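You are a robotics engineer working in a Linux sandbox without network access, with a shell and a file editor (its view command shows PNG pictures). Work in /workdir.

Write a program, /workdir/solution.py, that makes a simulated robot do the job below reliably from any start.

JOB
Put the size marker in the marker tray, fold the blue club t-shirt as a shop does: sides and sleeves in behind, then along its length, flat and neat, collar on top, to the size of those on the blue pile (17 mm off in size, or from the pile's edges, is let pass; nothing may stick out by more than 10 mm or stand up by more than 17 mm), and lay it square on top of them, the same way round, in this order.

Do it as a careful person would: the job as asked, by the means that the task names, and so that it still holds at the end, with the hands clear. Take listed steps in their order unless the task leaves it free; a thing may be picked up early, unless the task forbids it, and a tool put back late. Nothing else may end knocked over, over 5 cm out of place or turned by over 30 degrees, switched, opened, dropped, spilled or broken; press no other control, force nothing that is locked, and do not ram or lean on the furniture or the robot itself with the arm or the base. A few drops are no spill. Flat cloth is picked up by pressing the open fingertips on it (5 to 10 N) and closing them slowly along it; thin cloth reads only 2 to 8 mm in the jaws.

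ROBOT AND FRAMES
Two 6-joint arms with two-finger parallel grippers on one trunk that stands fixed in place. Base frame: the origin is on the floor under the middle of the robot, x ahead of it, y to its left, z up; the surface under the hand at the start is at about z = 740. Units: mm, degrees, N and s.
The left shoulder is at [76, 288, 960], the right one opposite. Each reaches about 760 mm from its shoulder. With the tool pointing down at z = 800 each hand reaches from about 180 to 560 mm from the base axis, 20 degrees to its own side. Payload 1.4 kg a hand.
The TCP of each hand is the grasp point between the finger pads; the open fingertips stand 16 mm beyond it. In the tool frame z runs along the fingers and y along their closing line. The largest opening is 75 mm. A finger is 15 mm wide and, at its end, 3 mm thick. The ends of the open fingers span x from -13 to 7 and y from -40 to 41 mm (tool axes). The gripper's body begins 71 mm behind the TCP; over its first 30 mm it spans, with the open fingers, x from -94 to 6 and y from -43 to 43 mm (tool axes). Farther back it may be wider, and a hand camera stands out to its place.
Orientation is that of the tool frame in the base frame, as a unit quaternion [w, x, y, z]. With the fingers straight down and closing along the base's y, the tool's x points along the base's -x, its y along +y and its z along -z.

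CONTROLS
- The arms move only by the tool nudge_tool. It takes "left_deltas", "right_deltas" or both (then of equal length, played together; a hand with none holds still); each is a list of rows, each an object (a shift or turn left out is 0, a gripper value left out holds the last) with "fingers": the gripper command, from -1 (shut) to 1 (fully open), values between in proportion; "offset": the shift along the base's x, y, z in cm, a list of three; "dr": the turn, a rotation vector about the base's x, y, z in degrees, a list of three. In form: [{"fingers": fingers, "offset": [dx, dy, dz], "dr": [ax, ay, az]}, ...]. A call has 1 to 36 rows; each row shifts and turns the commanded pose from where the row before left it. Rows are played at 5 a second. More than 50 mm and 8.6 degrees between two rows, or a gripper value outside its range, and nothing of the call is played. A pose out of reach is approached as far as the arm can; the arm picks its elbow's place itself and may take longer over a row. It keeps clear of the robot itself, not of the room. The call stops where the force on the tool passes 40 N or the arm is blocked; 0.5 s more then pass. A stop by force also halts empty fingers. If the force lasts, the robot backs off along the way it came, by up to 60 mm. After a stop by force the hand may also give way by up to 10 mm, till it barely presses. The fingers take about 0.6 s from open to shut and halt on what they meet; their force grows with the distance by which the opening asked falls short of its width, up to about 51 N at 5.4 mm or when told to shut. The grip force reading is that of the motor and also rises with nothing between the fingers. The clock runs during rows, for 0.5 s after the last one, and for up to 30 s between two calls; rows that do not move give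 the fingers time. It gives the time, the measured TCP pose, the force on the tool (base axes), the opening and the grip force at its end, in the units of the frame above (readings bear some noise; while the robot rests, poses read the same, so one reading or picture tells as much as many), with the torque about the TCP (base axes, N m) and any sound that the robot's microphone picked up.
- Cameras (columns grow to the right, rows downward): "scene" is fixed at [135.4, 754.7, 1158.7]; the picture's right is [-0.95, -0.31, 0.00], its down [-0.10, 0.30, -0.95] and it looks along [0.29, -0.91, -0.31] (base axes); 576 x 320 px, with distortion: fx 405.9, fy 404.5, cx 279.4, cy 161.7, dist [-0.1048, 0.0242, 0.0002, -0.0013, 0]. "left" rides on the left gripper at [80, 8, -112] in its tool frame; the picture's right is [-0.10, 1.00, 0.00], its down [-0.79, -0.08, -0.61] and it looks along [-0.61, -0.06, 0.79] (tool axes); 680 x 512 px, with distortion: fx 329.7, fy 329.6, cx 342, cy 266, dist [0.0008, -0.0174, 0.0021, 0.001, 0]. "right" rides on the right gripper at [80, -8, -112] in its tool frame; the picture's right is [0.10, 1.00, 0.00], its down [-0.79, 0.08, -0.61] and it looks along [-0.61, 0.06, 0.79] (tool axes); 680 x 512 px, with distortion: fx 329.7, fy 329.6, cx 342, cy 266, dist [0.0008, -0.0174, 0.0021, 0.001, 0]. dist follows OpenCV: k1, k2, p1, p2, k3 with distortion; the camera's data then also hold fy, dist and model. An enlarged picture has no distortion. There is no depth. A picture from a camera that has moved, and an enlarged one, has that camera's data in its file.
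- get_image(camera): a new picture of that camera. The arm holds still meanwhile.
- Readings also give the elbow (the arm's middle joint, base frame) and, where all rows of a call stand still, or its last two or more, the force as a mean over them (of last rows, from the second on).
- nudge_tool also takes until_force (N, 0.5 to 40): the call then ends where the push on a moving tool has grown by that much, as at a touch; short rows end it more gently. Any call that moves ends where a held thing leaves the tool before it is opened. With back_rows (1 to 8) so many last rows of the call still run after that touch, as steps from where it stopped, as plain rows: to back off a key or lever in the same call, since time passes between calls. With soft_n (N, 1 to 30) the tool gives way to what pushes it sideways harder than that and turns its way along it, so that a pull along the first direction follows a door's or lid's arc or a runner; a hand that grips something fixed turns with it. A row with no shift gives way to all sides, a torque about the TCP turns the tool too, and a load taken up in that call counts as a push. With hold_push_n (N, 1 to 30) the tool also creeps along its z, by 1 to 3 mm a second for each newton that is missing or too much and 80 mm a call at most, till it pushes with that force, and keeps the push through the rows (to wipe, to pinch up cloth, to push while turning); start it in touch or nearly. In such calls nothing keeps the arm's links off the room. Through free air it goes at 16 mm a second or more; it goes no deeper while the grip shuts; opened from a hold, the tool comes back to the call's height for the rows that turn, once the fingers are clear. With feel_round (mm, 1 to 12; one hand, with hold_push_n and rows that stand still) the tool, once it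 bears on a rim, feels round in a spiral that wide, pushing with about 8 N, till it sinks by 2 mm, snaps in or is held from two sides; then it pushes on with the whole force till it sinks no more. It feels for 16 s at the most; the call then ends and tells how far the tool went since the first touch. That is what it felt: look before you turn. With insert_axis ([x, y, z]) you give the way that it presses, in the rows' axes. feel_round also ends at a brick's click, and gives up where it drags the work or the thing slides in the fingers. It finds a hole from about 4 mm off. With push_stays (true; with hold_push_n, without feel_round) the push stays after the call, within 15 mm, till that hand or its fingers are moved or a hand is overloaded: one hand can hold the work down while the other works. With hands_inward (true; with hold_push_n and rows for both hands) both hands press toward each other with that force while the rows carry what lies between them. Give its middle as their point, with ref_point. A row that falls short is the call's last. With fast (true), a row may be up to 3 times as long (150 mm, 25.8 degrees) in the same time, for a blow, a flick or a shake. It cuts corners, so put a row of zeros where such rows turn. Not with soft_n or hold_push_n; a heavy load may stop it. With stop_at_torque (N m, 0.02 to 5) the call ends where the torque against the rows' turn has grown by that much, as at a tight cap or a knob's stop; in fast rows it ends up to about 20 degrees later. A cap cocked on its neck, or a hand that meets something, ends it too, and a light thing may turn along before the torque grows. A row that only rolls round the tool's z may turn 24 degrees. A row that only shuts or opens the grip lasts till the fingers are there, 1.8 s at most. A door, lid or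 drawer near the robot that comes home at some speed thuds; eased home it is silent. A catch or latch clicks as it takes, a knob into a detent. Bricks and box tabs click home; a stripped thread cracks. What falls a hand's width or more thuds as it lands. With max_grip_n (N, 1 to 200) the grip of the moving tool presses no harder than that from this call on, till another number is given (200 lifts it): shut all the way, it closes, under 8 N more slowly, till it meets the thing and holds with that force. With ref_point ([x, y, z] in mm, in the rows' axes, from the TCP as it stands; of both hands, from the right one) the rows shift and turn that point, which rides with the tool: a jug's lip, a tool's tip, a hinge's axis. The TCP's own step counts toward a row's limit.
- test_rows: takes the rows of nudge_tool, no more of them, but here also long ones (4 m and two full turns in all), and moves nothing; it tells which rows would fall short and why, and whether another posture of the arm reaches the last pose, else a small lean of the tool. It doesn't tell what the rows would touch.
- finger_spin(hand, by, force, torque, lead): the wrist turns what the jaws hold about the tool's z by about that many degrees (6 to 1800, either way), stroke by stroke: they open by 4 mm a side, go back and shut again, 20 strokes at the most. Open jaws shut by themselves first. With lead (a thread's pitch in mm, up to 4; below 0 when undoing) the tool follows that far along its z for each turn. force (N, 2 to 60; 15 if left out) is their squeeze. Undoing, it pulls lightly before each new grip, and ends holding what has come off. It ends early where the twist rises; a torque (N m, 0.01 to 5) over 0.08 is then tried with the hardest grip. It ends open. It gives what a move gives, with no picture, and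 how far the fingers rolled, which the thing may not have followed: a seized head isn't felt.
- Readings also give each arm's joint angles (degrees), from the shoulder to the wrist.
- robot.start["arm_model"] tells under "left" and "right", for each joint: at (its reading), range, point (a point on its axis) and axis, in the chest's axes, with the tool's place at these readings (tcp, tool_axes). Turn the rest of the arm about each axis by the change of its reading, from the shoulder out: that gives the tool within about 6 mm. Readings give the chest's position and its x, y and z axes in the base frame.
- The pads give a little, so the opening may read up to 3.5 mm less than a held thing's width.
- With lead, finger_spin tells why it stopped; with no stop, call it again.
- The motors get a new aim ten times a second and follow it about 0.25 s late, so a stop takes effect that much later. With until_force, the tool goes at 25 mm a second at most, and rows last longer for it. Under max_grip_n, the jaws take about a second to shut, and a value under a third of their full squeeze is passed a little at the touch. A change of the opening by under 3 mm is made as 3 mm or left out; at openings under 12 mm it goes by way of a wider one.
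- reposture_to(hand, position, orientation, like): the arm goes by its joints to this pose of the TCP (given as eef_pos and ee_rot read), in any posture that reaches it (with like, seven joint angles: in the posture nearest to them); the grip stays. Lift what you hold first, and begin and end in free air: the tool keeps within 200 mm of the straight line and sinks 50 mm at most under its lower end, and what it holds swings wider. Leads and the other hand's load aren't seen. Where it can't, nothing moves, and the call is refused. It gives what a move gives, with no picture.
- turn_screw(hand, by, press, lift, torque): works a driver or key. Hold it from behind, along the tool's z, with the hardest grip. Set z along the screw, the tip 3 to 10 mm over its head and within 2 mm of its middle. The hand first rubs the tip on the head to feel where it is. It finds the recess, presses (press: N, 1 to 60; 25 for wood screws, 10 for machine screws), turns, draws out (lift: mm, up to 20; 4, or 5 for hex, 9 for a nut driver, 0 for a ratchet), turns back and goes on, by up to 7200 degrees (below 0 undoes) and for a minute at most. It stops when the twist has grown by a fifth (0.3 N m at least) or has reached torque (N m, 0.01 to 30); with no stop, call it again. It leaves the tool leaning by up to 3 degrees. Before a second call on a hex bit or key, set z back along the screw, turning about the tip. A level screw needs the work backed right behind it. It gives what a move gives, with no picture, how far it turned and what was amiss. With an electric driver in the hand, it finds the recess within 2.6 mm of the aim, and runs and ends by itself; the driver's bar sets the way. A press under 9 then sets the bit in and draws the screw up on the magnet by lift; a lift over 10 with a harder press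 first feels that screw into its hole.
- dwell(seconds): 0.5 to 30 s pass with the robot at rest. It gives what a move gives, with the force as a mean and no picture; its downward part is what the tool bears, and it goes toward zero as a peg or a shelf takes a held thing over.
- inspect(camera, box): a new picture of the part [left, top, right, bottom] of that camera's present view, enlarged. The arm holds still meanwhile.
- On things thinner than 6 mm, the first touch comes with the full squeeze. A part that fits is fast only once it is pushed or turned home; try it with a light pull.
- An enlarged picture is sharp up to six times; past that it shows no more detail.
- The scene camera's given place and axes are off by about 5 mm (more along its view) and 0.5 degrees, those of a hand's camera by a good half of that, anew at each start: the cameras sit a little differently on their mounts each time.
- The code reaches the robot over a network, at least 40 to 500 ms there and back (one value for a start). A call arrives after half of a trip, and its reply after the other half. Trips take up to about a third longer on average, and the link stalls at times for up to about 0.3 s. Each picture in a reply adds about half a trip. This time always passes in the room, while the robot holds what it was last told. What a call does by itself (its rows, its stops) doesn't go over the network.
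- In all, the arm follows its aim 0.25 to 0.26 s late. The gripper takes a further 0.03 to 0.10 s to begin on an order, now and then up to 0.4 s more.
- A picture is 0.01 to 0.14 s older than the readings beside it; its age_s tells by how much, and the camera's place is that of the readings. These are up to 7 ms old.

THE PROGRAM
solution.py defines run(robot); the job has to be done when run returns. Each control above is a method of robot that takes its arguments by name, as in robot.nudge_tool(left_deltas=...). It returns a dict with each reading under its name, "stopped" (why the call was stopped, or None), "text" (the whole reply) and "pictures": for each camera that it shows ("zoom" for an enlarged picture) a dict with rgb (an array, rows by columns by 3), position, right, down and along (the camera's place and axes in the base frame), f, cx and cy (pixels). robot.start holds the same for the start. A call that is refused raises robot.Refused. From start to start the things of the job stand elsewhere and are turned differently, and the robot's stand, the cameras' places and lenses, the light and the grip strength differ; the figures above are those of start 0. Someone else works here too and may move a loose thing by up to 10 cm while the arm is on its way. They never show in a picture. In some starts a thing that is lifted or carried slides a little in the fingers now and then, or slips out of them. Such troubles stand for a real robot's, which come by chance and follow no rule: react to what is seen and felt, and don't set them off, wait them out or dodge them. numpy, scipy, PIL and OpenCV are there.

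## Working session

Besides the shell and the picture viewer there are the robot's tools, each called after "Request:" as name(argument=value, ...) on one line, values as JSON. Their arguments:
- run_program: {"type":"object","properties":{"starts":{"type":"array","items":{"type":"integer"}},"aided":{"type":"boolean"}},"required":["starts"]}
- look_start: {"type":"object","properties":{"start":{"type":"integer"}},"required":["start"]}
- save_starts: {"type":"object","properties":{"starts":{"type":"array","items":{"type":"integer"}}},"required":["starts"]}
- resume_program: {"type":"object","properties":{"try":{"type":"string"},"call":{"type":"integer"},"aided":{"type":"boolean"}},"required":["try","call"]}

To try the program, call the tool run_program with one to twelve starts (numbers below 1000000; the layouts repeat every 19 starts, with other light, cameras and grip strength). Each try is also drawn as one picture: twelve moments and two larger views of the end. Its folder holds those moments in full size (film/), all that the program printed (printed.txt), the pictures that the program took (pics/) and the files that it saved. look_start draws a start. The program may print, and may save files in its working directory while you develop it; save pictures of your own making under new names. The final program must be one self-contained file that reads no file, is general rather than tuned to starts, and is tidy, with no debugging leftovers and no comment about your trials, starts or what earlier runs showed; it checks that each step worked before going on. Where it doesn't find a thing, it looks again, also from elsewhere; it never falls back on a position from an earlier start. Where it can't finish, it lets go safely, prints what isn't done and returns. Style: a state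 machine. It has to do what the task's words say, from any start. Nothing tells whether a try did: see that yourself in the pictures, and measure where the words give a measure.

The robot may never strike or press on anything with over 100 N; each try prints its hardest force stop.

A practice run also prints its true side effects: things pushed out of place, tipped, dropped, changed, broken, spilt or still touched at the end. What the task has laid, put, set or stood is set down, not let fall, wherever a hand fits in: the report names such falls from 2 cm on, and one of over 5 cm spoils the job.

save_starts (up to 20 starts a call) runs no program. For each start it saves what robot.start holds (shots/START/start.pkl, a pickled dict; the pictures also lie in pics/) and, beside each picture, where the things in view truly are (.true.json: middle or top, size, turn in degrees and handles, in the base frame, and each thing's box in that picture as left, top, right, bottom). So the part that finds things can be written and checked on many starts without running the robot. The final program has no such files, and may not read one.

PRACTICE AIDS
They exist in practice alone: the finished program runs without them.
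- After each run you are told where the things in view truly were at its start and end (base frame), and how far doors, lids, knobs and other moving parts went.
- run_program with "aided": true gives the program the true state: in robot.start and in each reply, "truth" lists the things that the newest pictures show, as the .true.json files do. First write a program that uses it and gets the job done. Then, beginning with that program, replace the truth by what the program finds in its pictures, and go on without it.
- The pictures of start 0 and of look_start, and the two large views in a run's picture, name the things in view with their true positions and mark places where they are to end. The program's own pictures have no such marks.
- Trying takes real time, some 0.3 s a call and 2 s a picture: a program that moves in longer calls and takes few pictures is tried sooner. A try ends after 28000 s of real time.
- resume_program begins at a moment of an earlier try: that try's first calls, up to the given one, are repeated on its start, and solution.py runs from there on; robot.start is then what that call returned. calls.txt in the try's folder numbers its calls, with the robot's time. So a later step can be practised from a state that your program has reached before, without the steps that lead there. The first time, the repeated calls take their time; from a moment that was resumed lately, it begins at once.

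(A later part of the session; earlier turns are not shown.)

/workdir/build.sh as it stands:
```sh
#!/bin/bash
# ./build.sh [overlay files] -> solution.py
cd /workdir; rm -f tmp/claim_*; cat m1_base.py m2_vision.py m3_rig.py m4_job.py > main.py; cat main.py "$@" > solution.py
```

```bash
cd /workdir && cat m1_base.py m2_vision.py
```

```text
"""Puts the size marker in its tray, folds the club t-shirt as a shop does and lays it on the pile.

The flat shirt first serves as a measure by which both arms and their cameras are calibrated. Each side of it is
then pinched up along its fold line and laid down again, so that side and sleeve come to lie behind. The strip is
pinched across its middle and lifted till it hangs doubled, and is laid on the pile with the collar on top.
"""
from collections import Counter, namedtuple
from functools import partial
from itertools import product

import cv2
import numpy as np
from scipy import optimize
from scipy.ndimage import map_coordinates
from scipy.spatial import cKDTree
from scipy.spatial.transform import Rotation

UP = np.array([0.0, 0.0, 1.0])
HANDS = ("left", "right")
SIDE = {"left": 1, "right": -1}
OPEN = 75.0

# Heights of the table, of flat cloth, of folded edges, of the pile and of the edges of a shirt laid on that.
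TABLE_Z, CLOTH_Z, FOLDED_Z, PILE_Z, LAID_Z = 740.0, 743.0, 749.0, 802.0, 818.0
PILE_HALF = np.array([114.5, 94.5])  # half its length and width

# Things as seen from above, in (away from the robot, to the left) from their middles.
Shape = namedtuple("Shape", "outline disc")  # disc: how far along the printed disc lies


def mirrored(*half):
    return np.array(half + tuple((along, -across) for along, across in half[-2:0:-1]), float)


FLAT = Shape(mirrored((-226, 0), (-226, 166.5), (38, 166.6), (22.6, 203.7), (113.4, 260.9), (124.5, 252.9),
                      (157.2, 197.3), (181, 153.1), (203.4, 96.9), (214.9, 68.2), (227.3, 54.2), (216.1, 36.1),
                      (210.9, 0)), 83.8)
FOLDED = Shape(mirrored((-112, 0), (-110, 62), (-101, 82), (-80, 86), (0, 89.5), (60, 91), (84, 89.5), (92, 80),
                        (100, 58), (108, 48), (99, 28), (95, 0)), -28.0)
LAID = FOLDED._replace(disc=-8.0)
LABEL = Shape(mirrored((-18, 0), (-18, 29), (18, 29), (18, 0)), None)
TRAY = Shape(mirrored((-46, 0), (-46, 60), (46, 60), (46, 0)), None)
CIRCLE = np.array([(np.cos(angle), np.sin(angle)) for angle in np.radians(np.arange(0, 360, 2))])
DISC_RADIUS, MARKER_HEIGHT, MARKER_WIDTH, TRAY_FLOOR_Z = 42.3, 20.0, 38.0, 744.0


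class Trouble(Exception):
    """A step that could not be done."""


# ---------------------------------------------------------------- geometry

Pose = namedtuple("Pose", "tip axes")  # the point between the fingertips, and the tool's axes as columns
TIP = np.array([-2.0, 0.0, 16.0])      # that point in the tool frame


def cross(a, b):
    return np.array([a[1] * b[2] - a[2] * b[1], a[2] * b[0] - a[0] * b[2], a[0] * b[1] - a[1] * b[0]])


def turn(degrees):
    return cv2.Rodrigues(np.radians(np.asarray(degrees, float)))[0]


def turn_between(first, second):
    return np.degrees(Rotation.from_matrix(second @ first.T).as_rotvec())


def toward(degrees):
    return np.array([np.cos(np.radians(degrees)), np.sin(np.radians(degrees)), 0.0])


def bearing(vector):
    return np.degrees(np.arctan2(vector[1], vector[0]))


def wrapped(degrees):
    return (degrees + 180) % 360 - 180


def tool_axes(facing, lean=0.0, heading=0.0):
    """Fingers down and closing across `facing`, then leant so that they point out toward `heading`."""
    return turn(lean * toward(heading - 90)) @ turn(facing * UP) @ np.diag([-1.0, 1.0, -1.0])


def lifted(pose, height):
    return Pose(pose.tip + height * UP, pose.axes)


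def blend(first, second, share):
    return Pose(first.tip + share * (second.tip - first.tip),
                turn(share * turn_between(first.axes, second.axes)) @ first.axes)


class Frame(namedtuple("Frame", "x y yaw")):
    """A place and a heading on the table."""

    def at(self, along, across, z=CLOTH_Z):
        return np.array([self.x, self.y, z]) + along * toward(self.yaw) + across * toward(self.yaw + 90)

    def moved(self, along, across=0.0, yaw=0.0):
        return Frame(*self.at(along, across)[:2], self.yaw + yaw)

    def local(self, points):
        return (np.asarray(points)[..., :2] - [self.x, self.y]) @ turn(self.yaw * UP)[:2, :2]

    def world(self, points):
        return np.asarray(points) @ turn(self.yaw * UP)[:2, :2].T + [self.x, self.y]


# ---------------------------------------------------------------- the arms

class Arm:
    """Kinematics of one arm, with a model of how its true pose differs from its readings."""

    UPPER, FORE, WRIST, HAND, OFFSET, ELBOW_BEND = 264.0, 252.24, 74.0, 166.3, 44.0, 13.76
    LIMITS = np.array([(-110, 110), (-42, 118), (5, 146), (-88, 88), (2, 178), (-118, 118)])
    SAG, PLAY = np.array([0.04, -0.02, 0.37, 0.65]), np.array([0.0, 0.0, 0.12, 0.15])
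    PIVOT = np.array([400.0, 0.0, 800.0])
    # Errors: six joint zeros, shift and turn of the mount, shift and turn of the hand camera.
    USUAL = np.array([0, 0, 0, 0, 0, 0, 4, 0, 4, 0, -1.1, 0, 0, 0, 0, 0, 0, 0.0])
    SPREAD = np.array([0.4, 0.7, 1, 4, 2.5, 3, 12, 5, 5, 0.35, 0.5, 0.35, 2.8, 2, 4, 0.3, 0.3, 0.2])
    # Balls that cover the gripper and its camera: x, y, z in the tool frame, radius.
    BALLS = np.array([(80, 0, -112, 23), (40, 0, -125, 12), (-8, 28, -82, 20), (-8, -28, -82, 20),
                      (-80, 28, -86, 18), (-80, -28, -86, 18), (-44, 28, -86, 18), (-44, -28, -86, 18),
                      (-80, 0, -86, 18), (-45, 0, -50, 22), (-18, 0, -25, 18), (-3, 0, 6, 10)], float)

    def __init__(self, base):
        self.base = np.array(base, float)
        self.errors = self.USUAL.copy()

    def chain(self, joints):
        """Shoulder, elbow, both wrist points, the arm plane's normal, the wrist's yaw axis and the tool's pose."""
        swing, shoulder, elbow, pitch, yaw, roll = np.radians(joints)
        out = np.array([np.cos(swing), np.sin(swing), 0.0])
        normal = cross(UP, out)
        upper, fore, link = (np.sin(a) * out + np.cos(a) * UP for a in (
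            shoulder, shoulder + np.pi - elbow - np.radians(self.ELBOW_BEND), shoulder + np.pi - elbow + pitch))
        points = self.base + np.cumsum([20 * out, self.UPPER * upper, self.FORE * fore, self.WRIST * link], axis=0)
        pivot = cross(normal, link)
        z = np.sin(yaw) * link - np.cos(yaw) * normal
        x = np.cos(roll) * pivot + np.sin(roll) * cross(z, pivot)
        axes = np.array([x, cross(z, x), z]).T
        return points, normal, pivot, Pose(points[3] + self.HAND * z + self.OFFSET * x + axes @ TIP, axes)

    def joints(self, pose):
        """Joint angles for a pose as read, and the degrees to spare at each."""
        x, _, z = pose.axes.T
        wrist = pose.tip - pose.axes @ TIP - self.HAND * z - self.OFFSET * x - self.base
        swing = np.arctan2(wrist[1], wrist[0])
        out = np.array([np.cos(swing), np.sin(swing), 0.0])
        normal = cross(UP, out)
        dip = np.arctan2(-z[2], z @ out)
        link = np.cos(dip) * out - np.sin(dip) * UP
        radius, height = (wrist - self.WRIST * link) @ out - 20, wrist[2] - self.WRIST * link[2]
        wanted = np.hypot(radius, height)
        span = np.clip(wanted, 30, self.UPPER + self.FORE - 0.01)
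        elbow = np.degrees(np.arccos((self.UPPER ** 2 + self.FORE ** 2 - span ** 2) / (2 * self.UPPER * self.FORE)))
        shoulder = np.degrees(np.arctan2(radius, height)
                              - np.arccos((self.UPPER ** 2 + span ** 2 - self.FORE ** 2) / (2 * self.UPPER * span)))
        elbow -= self.ELBOW_BEND
        pivot = cross(normal, link)
        joints = np.array([np.degrees(swing), shoulder, elbow, np.degrees(dip) - shoulder + elbow - 90,
                           90 + np.degrees(np.arcsin(np.clip(z @ normal, -1, 1))),
                           np.degrees(np.arctan2(cross(pivot, x) @ z, pivot @ x))])
        return joints, self.spare(joints) - np.array([0, 0, abs(wanted - span), 0, 0, 0])

    def spare(self, joints):
        return np.minimum(joints - self.LIMITS[:, 0], self.LIMITS[:, 1] - joints)

    def droop(self, joints):
        """Degrees by which the joints give under the arm's own weight."""
        points, normal, pivot, pose = self.chain(joints)
        centres = np.vstack([(points[:3] + points[1:]) / 2, points[3] + 50 * pose.axes[:, 2]])
        weights = np.array([1.4, 1.0, 0.47, 1.2]) * 9.81e-3
        torques = np.array([cross(weights[i:] @ (centres[i:] - points[i]), -UP) @ axis
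                            for i, axis in enumerate((normal, -normal, normal, -pivot))])
        return np.r_[0, self.SAG * torques + self.PLAY * np.tanh(torques / 0.1), 0]

    def placed(self, bent_joints, errors):
        pose, mount = self.chain(bent_joints + errors[:6])[3], turn(errors[9:12])
        return Pose(mount @ (pose.tip - self.PIVOT) + self.PIVOT + errors[6:9], mount @ pose.axes)

    def true_pose(self, reading):
        joints = self.joints(reading)[0]
        return self.placed(joints + self.droop(joints), self.errors)

    def solve(self, pose):
        """Joint readings at which the tool truly has this pose, and the degrees to spare at each."""
        back = turn(-self.errors[9:12])
        joints, spare = self.joints(Pose(back @ (pose.tip - self.PIVOT - self.errors[6:9]) + self.PIVOT,
                                         back @ pose.axes))
        joints = joints - self.errors[:6] - self.droop(joints)
        return joints, np.minimum(spare, self.spare(joints))

    def reading_for(self, pose):
        return self.chain(self.solve(pose)[0])[3]

    def wound_up(self, pose):
        """The pose with each wrist joint a little farther on."""
        joints = self.solve(pose)[0] + [0, 0, 0, 6, 6, 6]
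        return self.placed(joints + self.droop(joints), self.errors)

    def balls(self, pose):
        """Balls (x, y, z, radius) that cover the whole arm."""
        joints = self.joints(pose)[0]
        (shoulder, elbow, knuckle, wrist), _, pivot, _ = self.chain(joints)
        slope = np.radians(joints[1] - joints[2] + 90)
        crank = elbow + 60 * (np.sin(slope) * toward(joints[0]) + np.cos(slope) * UP)
        links = [(shoulder, elbow, 42, 7), (elbow, crank, 72, 2), (crank, knuckle, 38, 7), (knuckle, wrist, 48, 2),
                 (wrist + 45 * pivot, wrist + 70 * pivot, 42, 2), (wrist, wrist + 70 * pose.axes[:, 2], 34, 3)]
        hand = np.c_[pose.tip + (self.BALLS[:, :3] - TIP) @ pose.axes.T, self.BALLS[:, 3]]
        return np.vstack([np.c_[np.linspace(a, b, n), np.full(n, radius)] for a, b, radius, n in links] + [hand])

    def reaching(self, tip, facing, least=0.0, heading=None, spare=6.0):
        """The most upright pose with the fingertips at `tip` that the arm can take."""
        heading = bearing(tip - self.base) if heading is None else heading
        poses = (Pose(np.array(tip, float), tool_axes(facing, lean, heading)) for lean in np.arange(least, 91, 2.0))
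        best = (-np.inf, None)
        for pose in poses:
            margin = self.solve(pose)[1].min()
            if margin >= spare:
                return pose
            best = max(best, (margin, pose), key=lambda item: item[0])
        return best[1]


# ---------------------------------------------------------------- pictures

WOOD = -0.23  # the blueness of the table, to which each picture's colour cast is brought


class View:
    """A picture with the true pose of its camera."""

    def __init__(self, picture, hidden=()):
        self.centre = np.array(picture["position"], float)
        self.axes = Rotation.from_matrix(np.c_[picture["right"], picture["down"], picture["along"]]).as_matrix()
        self.lens = np.array([[picture["f"], 0, picture["cx"]], [0, picture.get("fy", picture["f"]), picture["cy"]],
                              [0, 0, 1]], float)
        self.distortion = np.array(picture.get("dist", np.zeros(5)), float)
        self.rgb = np.asarray(picture["rgb"])
        self.red, _, blue = cv2.split(cv2.GaussianBlur(self.rgb.astype(np.float32), (0, 0), 0.8))
        self.blueness = (blue - self.red) / (blue + self.red + 12)
        wood = self.blueness[(np.abs(self.blueness - WOOD) < 0.11) & (self.red > 0.6 * np.percentile(self.red, 98))]
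        if len(wood) > 3000:
            self.blueness += WOOD - np.median(wood)
        self.clear = np.ones(self.red.shape, np.uint8)
        for points in hidden:
            cv2.fillConvexPoly(self.clear, cv2.convexHull(self.project(points, np.inf).astype(np.int32)), 0)
        self.clear = cv2.erode(self.clear, np.ones((17, 17), np.uint8))

    def project(self, points, widest=2.2):
        x, y, z = np.moveaxis((np.asarray(points, float) - self.centre) @ self.axes, -1, 0)
        x, y = x / np.maximum(z, 1), y / np.maximum(z, 1)
        square = np.minimum(x * x + y * y, 2.2)
        outside = (z <= 1) | (x * x + y * y > widest)
        k1, k2, p1, p2, k3 = self.distortion
        radial = 1 + square * (k1 + square * (k2 + square * k3))
        x, y = (x * radial + 2 * p1 * x * y + p2 * (square + 2 * x * x),
                y * radial + 2 * p2 * x * y + p1 * (square + 2 * y * y))
        pixels = np.stack([x, y], -1) * np.diag(self.lens)[:2] + self.lens[:2, 2]
        pixels[outside] = -1e4
        return pixels

    def rays(self, pixels):
        flat = cv2.undistortPoints(np.asarray(pixels, float).reshape(-1, 1, 2), self.lens, self.distortion)[:, 0]
        return np.c_[flat, np.ones(len(flat))]

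    def on_plane(self, pixels, z):
        return hit_plane(self.centre, self.rays(pixels) @ self.axes.T, z)

    def sample(self, kind, points):
        """What `kind` makes of the picture, at a grid of points in the room; 0 where they aren't seen."""
        pixels = self.project(points).astype(np.float32)
        return cv2.remap(np.float32(kind(self)) * self.clear, pixels[..., 0], pixels[..., 1], cv2.INTER_LINEAR)

    # Kinds of surface: 1 where the picture shows one, -1 where it shows what lies round it, else 0.

    def cloth(self):
        return 1.0 * (self.blueness > 0.16) - (self.blueness < WOOD + 0.07)

    def table(self):
        return 1.0 * (self.blueness < WOOD + 0.05) - ((self.blueness > WOOD + 0.07) & (self.blueness < 0.16))

    def tray(self):
        return 1.0 * (np.abs(self.blueness - 0.08) < 0.11) - (self.blueness < WOOD + 0.07)

    def label(self):
        white = (np.abs(self.blueness + 0.05) < 0.09) & (self.red > 0.7 * cv2.dilate(self.red, np.ones((15, 15))))
        white &= self.red > 0.1 * np.percentile(self.red, 98)
        return 2.0 * cv2.morphologyEx(np.uint8(white), cv2.MORPH_CLOSE, np.ones((9, 9))) - 1

    def cloth_edges(self):
        """Pixels where blue cloth meets wood or yellow print, the directions out of it, and which are print."""
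        mask = cv2.morphologyEx((self.blueness > 0.1).astype(np.uint8), cv2.MORPH_OPEN, np.ones((3, 3)))
        contours = [c[:, 0].astype(float) for c in cv2.findContours(mask, cv2.RETR_LIST, cv2.CHAIN_APPROX_NONE)[0]
                    if len(c) >= 60]
        if not contours:
            return np.zeros((0, 2)), np.zeros((0, 2)), np.zeros(0, bool)
        pixels = np.vstack([c[::2] for c in contours])
        normals = np.vstack([(np.roll(c, -3, 0) - np.roll(c, 3, 0))[::2, ::-1] * [-1, 1] for c in contours])
        normals /= np.linalg.norm(normals, axis=1)[:, None] + 1e-9
        across = (pixels[:, None] + np.arange(-5, 5.1, 0.5)[:, None] * normals[:, None])[..., ::-1].transpose(2, 0, 1)
        blueness, red = (map_coordinates(image, across, order=1, mode="nearest") for image in (self.blueness, self.red))
        good = ((blueness[:, 0] > 0.18) & (blueness[:, -1] < -0.14) & (red[:, -1] > 1.4 * red[:, 0])
                & (map_coordinates(self.clear, across, order=0).min(axis=1) > 0))
        outside = np.clip((red - red[:, :1]) / (red[:, -1:] - red[:, :1] + 1e-6), 0, 1).sum(axis=1)
        pixels = pixels + (5.25 - 0.5 * outside)[:, None] * normals
        return pixels[good], normals[good], blueness[good, -1] < WOOD - 0.13

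    def edges(self, z, print_z):
        """The cloth's edges as points on the table's plan, with their outward normals."""
        pixels, normals, printed = self.cloth_edges()
        if not len(pixels):
            return pixels, normals
        heights = np.where(printed, print_z, z)
        points = self.on_plane(pixels, heights)[:, :2]
        normals = (self.on_plane(pixels + normals[:, ::-1] * [1, -1], heights)[:, :2] - points)[:, ::-1] * [1, -1]
        return points, normals / (np.linalg.norm(normals, axis=1)[:, None] + 1e-9)


def hit_plane(centre, directions, z):
    return centre + directions * ((z - centre[2]) / np.minimum(directions[:, 2], -1e-3))[:, None]


def plan(views, kind, frame, along, across, z):
    """What the views show of a kind of surface on a level grid: rows run along the frame, columns across it."""
    flat = frame.world(np.stack(np.meshgrid(along, across, indexing="ij"), -1))
    grid = np.dstack([flat, np.full(flat.shape[:2], z)])
    return np.clip(sum(view.sample(kind, grid) for view in views), -1, 1)


def gripper_hulls(opening):
    """Convex parts of the gripper that its own camera sees, in the tool frame."""
    half = opening / 2
    finger = np.array([(4, half, 16), (4, half + 3, 16), (-8, half, 16), (10, half + 24, -66), (10, half, -66),
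                       (8, half + 16, -45), (-40, half, -10), (-90, half, -66), (-20, half + 24, -75)])
    body = np.array([(x, y, z) for x in (14, -60) for y in (-46, 46) for z in (-66, -90)], float)
    return [finger, finger * [1, -1, 1], body]


# ---------------------------------------------------------------- finding things

def match(views, kind, shape, rim, z, around, reach, cell, yaws):
    """The place within reach at which a shape best covers a kind of surface and its rim doesn't, with a score."""
    half = int((np.linalg.norm(shape.outline, axis=1).max() + rim) / cell) + 1
    steps = cell * np.arange(-half - int(reach / cell), half + int(reach / cell) + 1)
    seen = plan(views, kind, Frame(*around[:2], 0), steps, steps, z)
    best = (-np.inf, None)
    for yaw in yaws:
        def filled(outline):
            corners = np.round(16 * (Frame(0, 0, yaw).world(outline)[:, ::-1] / cell + half)).astype(int)
            return cv2.fillPoly(np.zeros((2 * half + 1,) * 2, np.uint8), [corners], 1, shift=4)

        inside = filled(shape.outline)
        around_it = cv2.dilate(inside, cv2.getStructuringElement(cv2.MORPH_ELLIPSE, (2 * int(rim / cell) + 1,) * 2))
        if shape.disc is not None:
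            inside -= filled([shape.disc, 0] + DISC_RADIUS * CIRCLE)
        ring = around_it - inside
        score = cv2.matchTemplate(seen, np.float32(inside / inside.sum() - ring / ring.sum()) / 2, cv2.TM_CCORR)
        row, column = np.unravel_index(score.argmax(), score.shape)
        if score[row, column] > best[0]:
            best = (score[row, column], Frame(around[0] + steps[half + row], around[1] + steps[half + column], yaw))
    return best[1], best[0]


def match_shirt(views):
    return match(views, View.cloth, FLAT, 40, CLOTH_Z, (450, 0), 440, 8, range(-180, 180, 5))


Table = namedtuple("Table", "near far right left")


def find_table(views, middle):
    """The table's edges round a point on it."""
    def extent(steps, profile):
        total, centre = np.cumsum(profile), len(steps) // 2
        return steps[total[:centre].argmin()], steps[centre + total[centre:].argmax()]

    steps, band = np.arange(-900, 900, 2.0), np.arange(-120, 120, 6.0)
    frame = Frame(*middle[:2], 0)
    ahead = plan(views, View.table, frame, steps, band, TABLE_Z).mean(axis=1)
    aside = plan(views, View.table, frame, band + 120, steps, TABLE_Z).mean(axis=0)
    return Table(*extent(frame.x + steps, ahead - 0.02), *extent(frame.y + steps, aside - 0.02))


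def found(place, score, least):
    return place if score > least else None


def find_tray(view, around):
    place, _ = match([view], View.tray, TRAY, 15, 750, around, 250, 4, range(-90, 90, 6))
    return found(*match([view], View.tray, TRAY, 12, 750, place, 8, 1, place.yaw + np.arange(-6, 7, 1.5)), 0.55)


def find_marker(view, around, base_z, reach=220):
    z = base_z + MARKER_HEIGHT
    place, _ = match([view], View.label, LABEL, 8, z, around, reach, 2, range(-90, 90, 8))
    return found(*match([view], View.label, LABEL, 5, z, place, 5, 0.7, place.yaw + np.arange(-8, 9, 2.0)), 0.55)


def find_pile(view, around):
    place, score = match([view], View.cloth, FOLDED, 20, PILE_Z - 6, around, 200, 4, range(-45, 46, 3))
    points, normals = view.edges(PILE_Z - 6, PILE_Z)
    on_top = place.local(points)[:, 0] > -85  # nearer than that, the shirts below show too
    if score < 0.52 or on_top.sum() < 100:
        return None
    pile, misses = fit_edges((points[on_top], normals[on_top]), FOLDED, Shirt(place, []))
    return found(pile.frame, (misses < 4).sum() / ((misses < 25).sum() + 20), 0.6)


def find_laid(view, around, yaw):
    """The shirt on top of the pile, which points about that way."""
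    return found(*match([view], View.cloth, LAID, 20, LAID_Z, around, 120, 3, yaw + np.arange(-12, 13, 3)), 0.42)


def overhang(view, pile):
    """How far cloth reaches out over the pile's edges, whether it lies high or low."""
    beyond = np.min([(np.abs(pile.local(view.edges(z, z)[0])) - PILE_HALF).max(axis=1) for z in (LAID_Z, CLOTH_Z)], 0)
    return np.sort(np.r_[np.zeros(8), beyond[beyond < 120]])[-8]


def bulge(view, pile):
    """Where a side of the shirt on the pile reaches out farthest: along the pile and across it."""
    points = pile.local(view.edges(LAID_Z - 3, LAID_Z)[0])
    points = np.vstack([np.zeros((8, 2)), points[(np.abs(points) < PILE_HALF + (0, 45)).all(axis=1)]])
    return points[np.argsort(np.abs(points[:, 1]))[-8]]


Shirt = namedtuple("Shirt", "frame folds")  # each fold: the bearing of its outward normal, its distance from the middle


def visible_edges(shape, folds=()):
    """Points on the edges that a shirt shows from above, their outward normals, and the fold they lie on or -1."""
    corners = [(corner, -1) for corner in shape.outline]
    for index, (angle, distance) in enumerate(folds):
        kept = []
        for (start, owner), (end, _) in zip(corners, corners[1:] + corners[:1]):
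            before, after = start @ toward(angle)[:2] - distance, end @ toward(angle)[:2] - distance
            if before <= 0:
                kept.append((start, owner))
            if (before <= 0) != (after <= 0):
                kept.append((start + before / (before - after) * (end - start), index if before <= 0 else owner))
        corners = kept
    points, normals, owners = [[shape.disc, 0] + DISC_RADIUS * CIRCLE], [-CIRCLE], [np.full(len(CIRCLE), -1)]
    for (start, owner), (end, _) in zip(corners, corners[1:] + corners[:1]):
        length = np.linalg.norm(end - start) + 1e-9
        shares = np.arange(0.75, length, 1.5) / length
        points.append(start + shares[:, None] * (end - start))
        normals.append(np.tile((end - start)[::-1] * [-1, 1] / length, (len(shares), 1)))
        owners.append(np.full(len(shares), owner))
    return np.vstack(points), np.vstack(normals), np.concatenate(owners)


def fit_edges(edges, shape, shirt, doubt=(100, 100, 30), fold_doubt=(10, 40)):
    """Moves a shirt and its folds onto the edges seen; also gives each edge point's distance from the result."""
    points, normals = edges
    frame, folds = shirt.frame, np.array(shirt.folds, float).reshape(-1, 2)
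    prior = 12 / np.r_[doubt, np.tile(fold_doubt, len(folds))]
    moved = np.zeros(len(prior))
    for reach in (30, 20, 14, 10, 7, 5, 4, 3, 3):
        model, outward, owners = visible_edges(shape, folds)
        local = frame.local(points)
        tree = cKDTree(np.c_[model, 20 * outward])
        distance, nearest = tree.query(np.c_[local, 20 * normals @ turn(frame.yaw * UP)[:2, :2]])
        normal, offset = outward[nearest], local - model[nearest]
        weight = (distance < 4 * reach + 10) / (1 + (offset ** 2).sum(1) / reach ** 2)
        slopes = np.c_[normal, np.radians(local[:, 0] * normal[:, 1] - local[:, 1] * normal[:, 0])]
        for index in range(len(folds)):
            slopes = np.c_[slopes, (owners[nearest] == index)[:, None] * np.c_[slopes[:, 2], np.ones(len(local))]]
        step = np.linalg.lstsq(np.vstack([slopes * weight[:, None], np.diag(prior)]),
                               np.r_[(offset * normal).sum(1) * weight, -prior * moved], rcond=None)[0]
        moved += step
        frame, folds = frame.moved(*step[:3]), folds + step[3:].reshape(-1, 2)
    return Shirt(frame, folds), np.linalg.norm(offset, axis=1)


def shirt_edges(view, shirt):
    """The edges in a view, at the heights that they and the print have after so many folds."""
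    return view.edges(*[(CLOTH_Z, CLOTH_Z), (746, 750), (FOLDED_Z, 758)][len(shirt.folds)])


def between_folds(shirt, along):
    """The middle of a shirt with both sides folded in, so far along it, and half its width there."""
    left, right = ((distance - along * np.cos(np.radians(angle))) / np.sin(np.radians(angle))
                   for angle, distance in shirt.folds)
    return shirt.frame.moved(along, (left + right) / 2, shirt.folds[:, 0].mean()), (left - right) / 2


# ---------------------------------------------------------------- the flat shirt as a measure

EDGE_POINTS, EDGE_NORMALS, _ = visible_edges(FLAT)
EDGE_TREE = cKDTree(EDGE_POINTS)

Fix = namedtuple("Fix", "centre axes weights share")


def fix_camera(view, shirt):
    """The camera's pose in the shirt's frame, from the outline, with weights that tell how well each part is known."""
    pixels, normals, _ = view.cloth_edges()
    if len(pixels) < 150:
        return None
    rays = [view.rays(pixels + step) for step in ((0, 0), (1, 0), (0, 1), normals)]
    start_centre, start_axes = np.r_[shirt.local(view.centre), view.centre[2]], turn(-shirt.yaw * UP) @ view.axes

    def cast(change, directions):
        return hit_plane(start_centre + change[:3], directions @ (turn(change[3:] / 5) @ start_axes).T, CLOTH_Z)[:, :2]

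    change = np.zeros(6)
    for reach in (40, 30, 20, 14, 10, 7, 5, 4, 3, 2, 1.5, 1, 1):
        points, beside, below, outward = (cast(change, directions) for directions in rays)
        distance, nearest = EDGE_TREE.query(points)
        normal = EDGE_NORMALS[nearest]
        per_pixel = np.hypot(((beside - points) * normal).sum(1), ((below - points) * normal).sum(1)) + 1e-6
        miss = ((points - EDGE_POINTS[nearest]) * normal).sum(1) / per_pixel
        far = np.maximum(np.abs(miss), (distance - 2) / per_pixel / 2)
        weight = (distance < 120) * (np.abs(((outward - points) * normal).sum(1)) > 0.7 * per_pixel)
        weight = weight / (1 + (far / reach) ** 2) ** 2
        slopes = np.stack([((cast(change + step, rays[0]) - points) * normal).sum(1) / per_pixel / 0.1
                           for step in 0.1 * np.eye(6)], 1)
        information = slopes.T @ (slopes * weight[:, None])
        damping = np.eye(6) * 3 * (reach / 22) ** 2
        change -= np.linalg.solve(information + damping, slopes.T @ (weight * miss) + damping @ change)
    if (far < 1.5).sum() < 150:
        return None
    doubt = 6 * np.linalg.inv(information + 1e-6 * np.eye(6)) + 0.25 * np.eye(6)
    return Fix(start_centre + change[:3], turn(change[3:] / 5) @ start_axes,
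               np.linalg.cholesky(np.linalg.inv(doubt)).T, (far < 1.5).mean())


def least_squares(residuals, start, rounds=6, step=0.01):
    """Gauss-Newton on residuals(x), which gives robustly weighted groups and a plain prior."""
    x = np.array(start, float)
    for done in range(rounds):
        groups, prior = residuals(x)
        size = np.sqrt((groups ** 2).mean(axis=1))
        weight = 1 / np.sqrt(1 + (size / (2 * max(np.median(size), 1))) ** 4)[:, None] if done else 1.0
        now = np.r_[(groups * weight).ravel(), prior]
        slopes = np.stack([(np.r_[(g * weight).ravel(), p] - now) / step
                           for g, p in (residuals(x + d) for d in step * np.eye(len(x)))], 1)
        x -= np.linalg.lstsq(slopes, now, rcond=None)[0]
    return x, np.sqrt((residuals(x)[0] ** 2).mean(axis=1))


def sight(view, shirt):
    """The camera fixed on the flat shirt's outline, or None."""
    fix = fix_camera(view, shirt)
    if fix is None or fix.share < 0.7:
        other = fix_camera(view, match_shirt([view])[0])
        if other is not None and (fix is None or other.share > fix.share):
            fix = other
    return fix if fix is not None and fix.share > 0.55 else None
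```

```bash
cd /workdir && cat m3_rig.py
```

```text
# ---------------------------------------------------------------- the robot

STILL = {"offset": [0, 0, 0]}
CAMERA = np.array([80.0, 0.0, -112.0]) - TIP  # a hand's camera from its fingertips, in tool axes
STAND = np.array([170.0, 440.0, 850.0])       # front, side and top of the shelf that carries the arms
FREE_Z = 880.0                                # from here up the fingertips clear all that is on the table
MOST_EASING = 40.0                            # degrees by which a hand is turned out of the way at the most
POSTURE = [0, 0, 0, 105, 75, 90, 0]           # joint angles of an arm that points down with its elbow up


def fingers(opening):
    return {"fingers": float(np.clip(2 * opening / OPEN - 1, -1, 1))}


def raised(poses, height):
    return {hand: lifted(pose, height) for hand, pose in poses.items()}


def gap_between(first, second):
    distances = np.linalg.norm(first[:, None, :3] - second[None, :, :3], axis=2)
    return (distances - first[:, None, 3] - second[None, :, 3]).min()


def gap_to_corner(outside, radii):
    return (np.linalg.norm(np.maximum(outside, 0), axis=1) + np.minimum(outside.max(axis=1), 0) - radii).min()


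class Rig:
    """Moves the hands to true poses and takes pictures with true camera poses. A stop maps hands to poses."""

    def __init__(self, robot):
        self.robot, self.state = robot, robot.start
        self.arms = {hand: Arm((60, 300 * SIDE[hand], 960)) for hand in HANDS}
        _, y, _, radius = self.arms["right"].balls(self.pose("right")).T
        self.table = Table(STAND[0], np.inf, min(-STAND[1], (y - radius).min() - 11), STAND[1])  # till it is seen
        self.trail = []  # the stops through which what the hands hold has come

    # Readings

    def reading(self, hand):
        w, x, y, z = self.state[hand + "_ee_rot"]
        axes = Rotation.from_quat([x, y, z, w]).as_matrix()
        return Pose(np.array(self.state[hand + "_eef_pos"], float) + axes @ TIP, axes)

    def pose(self, hand):
        return self.arms[hand].true_pose(self.reading(hand))

    def poses(self, hands=HANDS):
        return {hand: self.pose(hand) for hand in hands}

    def lag(self, stop):
        return max(np.linalg.norm(pose.tip - self.pose(hand).tip) for hand, pose in stop.items())

    def opening(self, hand):
        return self.state[hand + "_gripper_width"]

    # Keeping clear

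    def faults(self, stop, spare=6.0):
        """By how much a stop crowds the joints' limits, the stand, the wall, the rack and the other arm."""
        balls = {hand: self.arms[hand].balls(pose) for hand, pose in stop.items()}
        faults = [(13 - gap_between(*balls.values())) / 3] if len(stop) == 2 else []
        for hand, pose in stop.items():
            x, y, z, radius = balls[hand].T
            faults += [*(spare - self.arms[hand].solve(pose)[1]),
                       (20 - gap_to_corner((np.c_[x, np.abs(y), z] - STAND)[7:], radius[7:])) / 3,
                       (self.table.right + 11 - (y - radius).min()) / 3,
                       (10 - gap_to_corner(np.c_[self.table.near + 145 - x, self.table.left - y], radius)) / 3]
        return np.maximum(faults, 0)

    def eased(self, stop, give=(12, 12, 12), yaw=0.0, fixed=None, after=None):
        """The stop with the hands turned as little as it takes, and as little from the stop that it comes after.

        `give` is their freedom to turn about the axes of a frame with that yaw.
        """
        scale = turn(yaw * UP) * give

        def turned(change):
            return {hand: Pose(pose.tip, turn(scale @ part) @ pose.axes)
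                    for (hand, pose), part in zip(stop.items(), change.reshape(-1, 3))}

        def residuals(change):
            faults = self.faults({**(fixed or {}), **turned(change)})
            return np.r_[change, (change - start) * (after is not None), 2 * faults]

        start = np.concatenate([np.linalg.solve(scale, turn_between(stop[hand].axes, (after or stop)[hand].axes))
                                for hand in stop])
        if not residuals(start).any():
            return stop
        change = optimize.least_squares(residuals, start, max_nfev=30, xtol=1e-3, ftol=1e-3).x
        degrees = np.linalg.norm(change.reshape(-1, 3) * give, axis=1).max()
        return turned(change * MOST_EASING / max(degrees, MOST_EASING))

    # Moving

    def play(self, rows, **options):
        """Plays rows for one or both hands; tells whether they all ran."""
        for first in range(0, len(next(iter(rows.values()))), 36):
            self.state = self.robot.nudge_tool(
                **{hand + "_deltas": rows[hand][first:first + 36] for hand in rows}, **options)
            if self.state["stopped"]:
                return False
        return True

    def rows_through(self, stops, step):
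        rows = {hand: [] for hand in stops[0]}
        at, read = self.poses(rows), {hand: self.reading(hand) for hand in rows}
        for stop in stops:
            count = int(max(max(np.linalg.norm(stop[hand].tip - at[hand].tip) / step,
                                np.linalg.norm(turn_between(at[hand].axes, stop[hand].axes)) / 7) for hand in rows)) + 1
            for hand in rows:
                for share in np.arange(1, count + 1) / count:
                    then = self.arms[hand].reading_for(blend(at[hand], stop[hand], share))
                    shift = (then.tip - then.axes @ TIP) - (read[hand].tip - read[hand].axes @ TIP)
                    twist = turn_between(read[hand].axes, then.axes)
                    cut = min(1.0, 49 / (np.linalg.norm(shift) + 1e-9), 8.5 / (np.linalg.norm(twist) + 1e-9))
                    rows[hand].append({"offset": list(cut * shift / 10), "dr": list(cut * twist)})
                    read[hand] = blend(read[hand], then, cut)
            at = stop
        return rows

    def move(self, stops, step=35.0, opening=None):
        rows = self.rows_through(stops, step)
        if opening is not None:
            for hand in rows:
                rows[hand][0].update(fingers(opening))
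        if not self.play(rows):
            raise Trouble("a move was stopped: " + self.state["stopped"])

    def way_to(self, stop):
        """Stops through free air to a stop: up first, then across, with the hands turned clear on the way."""
        at, idle = self.poses(stop), self.poses([hand for hand in HANDS if hand not in stop])
        longest = max(np.linalg.norm(stop[hand].tip - at[hand].tip) for hand in stop)
        if longest < 60:
            return [stop]
        first, last = ({hand: lifted(pose, max(0, FREE_Z - pose.tip[2])) for hand, pose in end.items()}
                       for end in (at, stop))
        between = [{hand: blend(first[hand], last[hand], share) for hand in stop}
                   for share in np.linspace(0, 1, int(longest / 110) + 2)]
        return [self.eased(each, fixed=idle) for each in between] + [stop]

    def travel(self, stop, opening=OPEN, via=None):
        """Goes to a stop through free air; an arm that gets stuck on the way is taken there by its joints."""
        self.move(self.way_to(via) + [stop] if via else self.way_to(stop), opening=opening)
        for hand, pose in stop.items():
            if self.lag({hand: pose}) > 60:
                tip, axes = self.arms[hand].reading_for(lifted(pose, max(0, FREE_Z + 50 - pose.tip[2])))
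                orientation = np.roll(Rotation.from_matrix(axes).as_quat(), 1)
                self.state = self.robot.reposture_to(hand=hand, position=list(tip - axes @ TIP),
                                                     orientation=list(orientation), like=POSTURE)
                self.move([{hand: pose}], opening=opening)

    def park(self, *hands):
        self.travel(self.eased({hand: self.arms[hand].reaching(
            np.array([185, min(300 * SIDE[hand], self.table.left - 100), 930]), 0) for hand in hands}))

    def lower(self, stop, short=3.0):
        """Comes down on a stop from above; the last, slow part makes up for how the arms trailed."""
        self.move([self.eased(raised(stop, 24))])
        if self.lag(raised(stop, 24)) > 25:
            raise Trouble("a hand didn't get where it should")
        self.move([raised(stop, short)], step=12)

    def set_fingers(self, hands, opening, **options):
        self.play({hand: [fingers(opening)] * 2 for hand in hands}, **options)

    def press(self, rows, push):
        """Builds up a push on the table and keeps it through the rows."""
        return self.play({hand: [STILL] * 7 + rows[hand] for hand in rows}, hold_push_n=push, insert_axis=[0, 0, -1])

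    def drag(self, stops, push, step, within=np.inf):
        """Draws along what the open fingers press on, and makes up for their lag till it is within so much."""
        for _ in range(4):
            rows = self.rows_through(stops, step)
            if not self.press({hand: rows[hand] + [STILL] for hand in rows}, push):
                raise Trouble("sliding was stopped: " + self.state["stopped"])
            stops = [{hand: lifted(pose, self.pose(hand).tip[2] - pose.tip[2]) for hand, pose in stops[-1].items()}]
            if self.lag(stops[0]) < within:
                break
        self.move([raised(self.poses(rows), 45)], step=25)

    def pinch(self, hands, opening, push, step=6):
        openings = np.linspace(opening, 0, round(opening / step) + 1)[1:]
        if not self.press({hand: [fingers(each) for each in openings] for hand in hands}, push):
            self.set_fingers(hands, 0)

    def carry(self, stops, step, least):
        """Moves what the hands hold through the stops; it is lost when a grip reads less than `least`."""
        hands, jolts = list(stops[0]), 0
        self.trail = self.trail or [self.poses(hands)]
        for _ in range(6):
            done = self.play(self.rows_through(stops, step)) and self.lag(stops[-1]) < 30
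            passed = len(stops) if done else 1 + int(np.argmin([self.lag(stop) for stop in stops]))
            self.trail += stops[:passed]
            if max(self.opening(hand) for hand in hands) < least:
                self.trail = []
            if min(self.opening(hand) for hand in hands) < least:
                raise Trouble("what the fingers held has slipped out")
            if done:
                return
            reason = self.state["stopped"] or "out of reach"
            jolts += "force" in reason or "blocked" in reason
            if jolts > 1:
                break
            stops = stops[passed:] or stops[-1:]
        raise Trouble("carrying was stopped: " + reason)

    def set_down(self, stop):
        """Lowers what a hand holds to a stop, or till it stands if that is sooner."""
        self.play(self.rows_through([stop], 4), until_force=8)

    def release(self, hands, opening):
        self.trail = []
        self.set_fingers(hands, opening, max_grip_n=200)

    def let_go(self):
        """Takes what the hands hold back the way it came, opens them and lifts them clear."""
        if self.trail:
            self.play(self.rows_through(self.trail[::-1], 18))
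        self.release(HANDS, 60)
        for hand, (tip, axes) in self.poses().items():
            if tip[2] < FREE_Z - 5:
                self.play(self.rows_through([{hand: Pose(np.array([max(tip[0], 310), tip[1], FREE_Z]), axes)}], 20))

    # Looking

    def look(self, hand):
        picture = self.robot.get_image(camera=hand)["pictures"][hand]
        reading, arm = self.reading(hand), self.arms[hand]
        hulls = gripper_hulls(self.opening(hand))
        view = View(picture, [reading.tip + (hull - TIP) @ reading.axes.T for hull in hulls])
        joints = arm.joints(reading)[0]
        view.hand, view.joints = hand, joints + arm.droop(joints)
        view.mount = reading.axes.T @ (view.centre - reading.tip), reading.axes.T @ view.axes
        view.centre, view.axes = self.camera(view, arm.errors)
        return view

    def look_from(self, stop, opening=OPEN):
        """Pictures from a stop, which the wrists always reach from the same side because of their play."""
        self.travel(stop, opening, via={hand: self.arms[hand].wound_up(pose) for hand, pose in stop.items()})
        self.state = self.robot.dwell(seconds=1.0)
        return [self.look(hand) for hand in stop]

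    def viewpoint(self, hand, target, height, off=14.0, facing=None):
        """A pose from which the hand's camera looks down on a target that lies `off` degrees ahead of the fingers."""
        def pose_for(spin, lean, drop):
            way = (bearing(target - self.arms[hand].base) if facing is None else facing) + spin
            axes = tool_axes(way, lean, way)
            up = height - drop + (axes @ CAMERA)[2] - target[2]
            return Pose(target + up * (UP - np.tan(np.radians(off + lean)) * toward(way)) - axes @ CAMERA, axes)

        best = (np.inf, None)
        for choice in sorted(product((0, 25, -25, 50, -50), range(-24, 41, 8), (0, 40)),
                             key=lambda c: abs(c[0]) / 12 + abs(c[1]) / 8 + c[2] / 20):
            pose = pose_for(*choice)
            best = min(best, (self.faults({hand: pose}, spare=12).sum(), pose), key=lambda item: item[0])
            if best[0] == 0:
                break
        return best[1]

    def camera(self, view, errors):
        pose = self.arms[view.hand].placed(view.joints, errors)
        return pose.tip + pose.axes @ (view.mount[0] + errors[12:15]), pose.axes @ turn(errors[15:18]) @ view.mount[1]

    def calibrate(self, sightings, frame):
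        """Fits both arms' errors and the flat shirt's place to (view, fix) pairs; gives the place and the misfits."""
        usual, spread = np.tile(Arm.USUAL, 2), np.tile(Arm.SPREAD, 2)

        def residuals(x):
            place, errors = Frame(*x[:3]), dict(zip(HANDS, x[3:].reshape(2, -1)))
            back, groups = turn(-place.yaw * UP), []
            for view, fix in sightings:
                centre, axes = self.camera(view, errors[view.hand])
                twist = np.degrees(cv2.Rodrigues(fix.axes @ (back @ axes).T)[0].ravel())
                groups.append(fix.weights @ np.r_[fix.centre - np.r_[place.local(centre), centre[2]], 5 * twist])
            return np.array(groups), (x[3:] - usual) / spread

        x, misfits = least_squares(residuals, np.r_[frame, self.arms["left"].errors, self.arms["right"].errors])
        for hand, errors in zip(HANDS, x[3:].reshape(2, -1)):
            self.arms[hand].errors = errors
        return Frame(*x[:3]), misfits
```

```bash
cd /workdir && ./build.sh && cp solution.py keep/solution_074.py && cmp solution.py main.py
```

```text
(no output)
```

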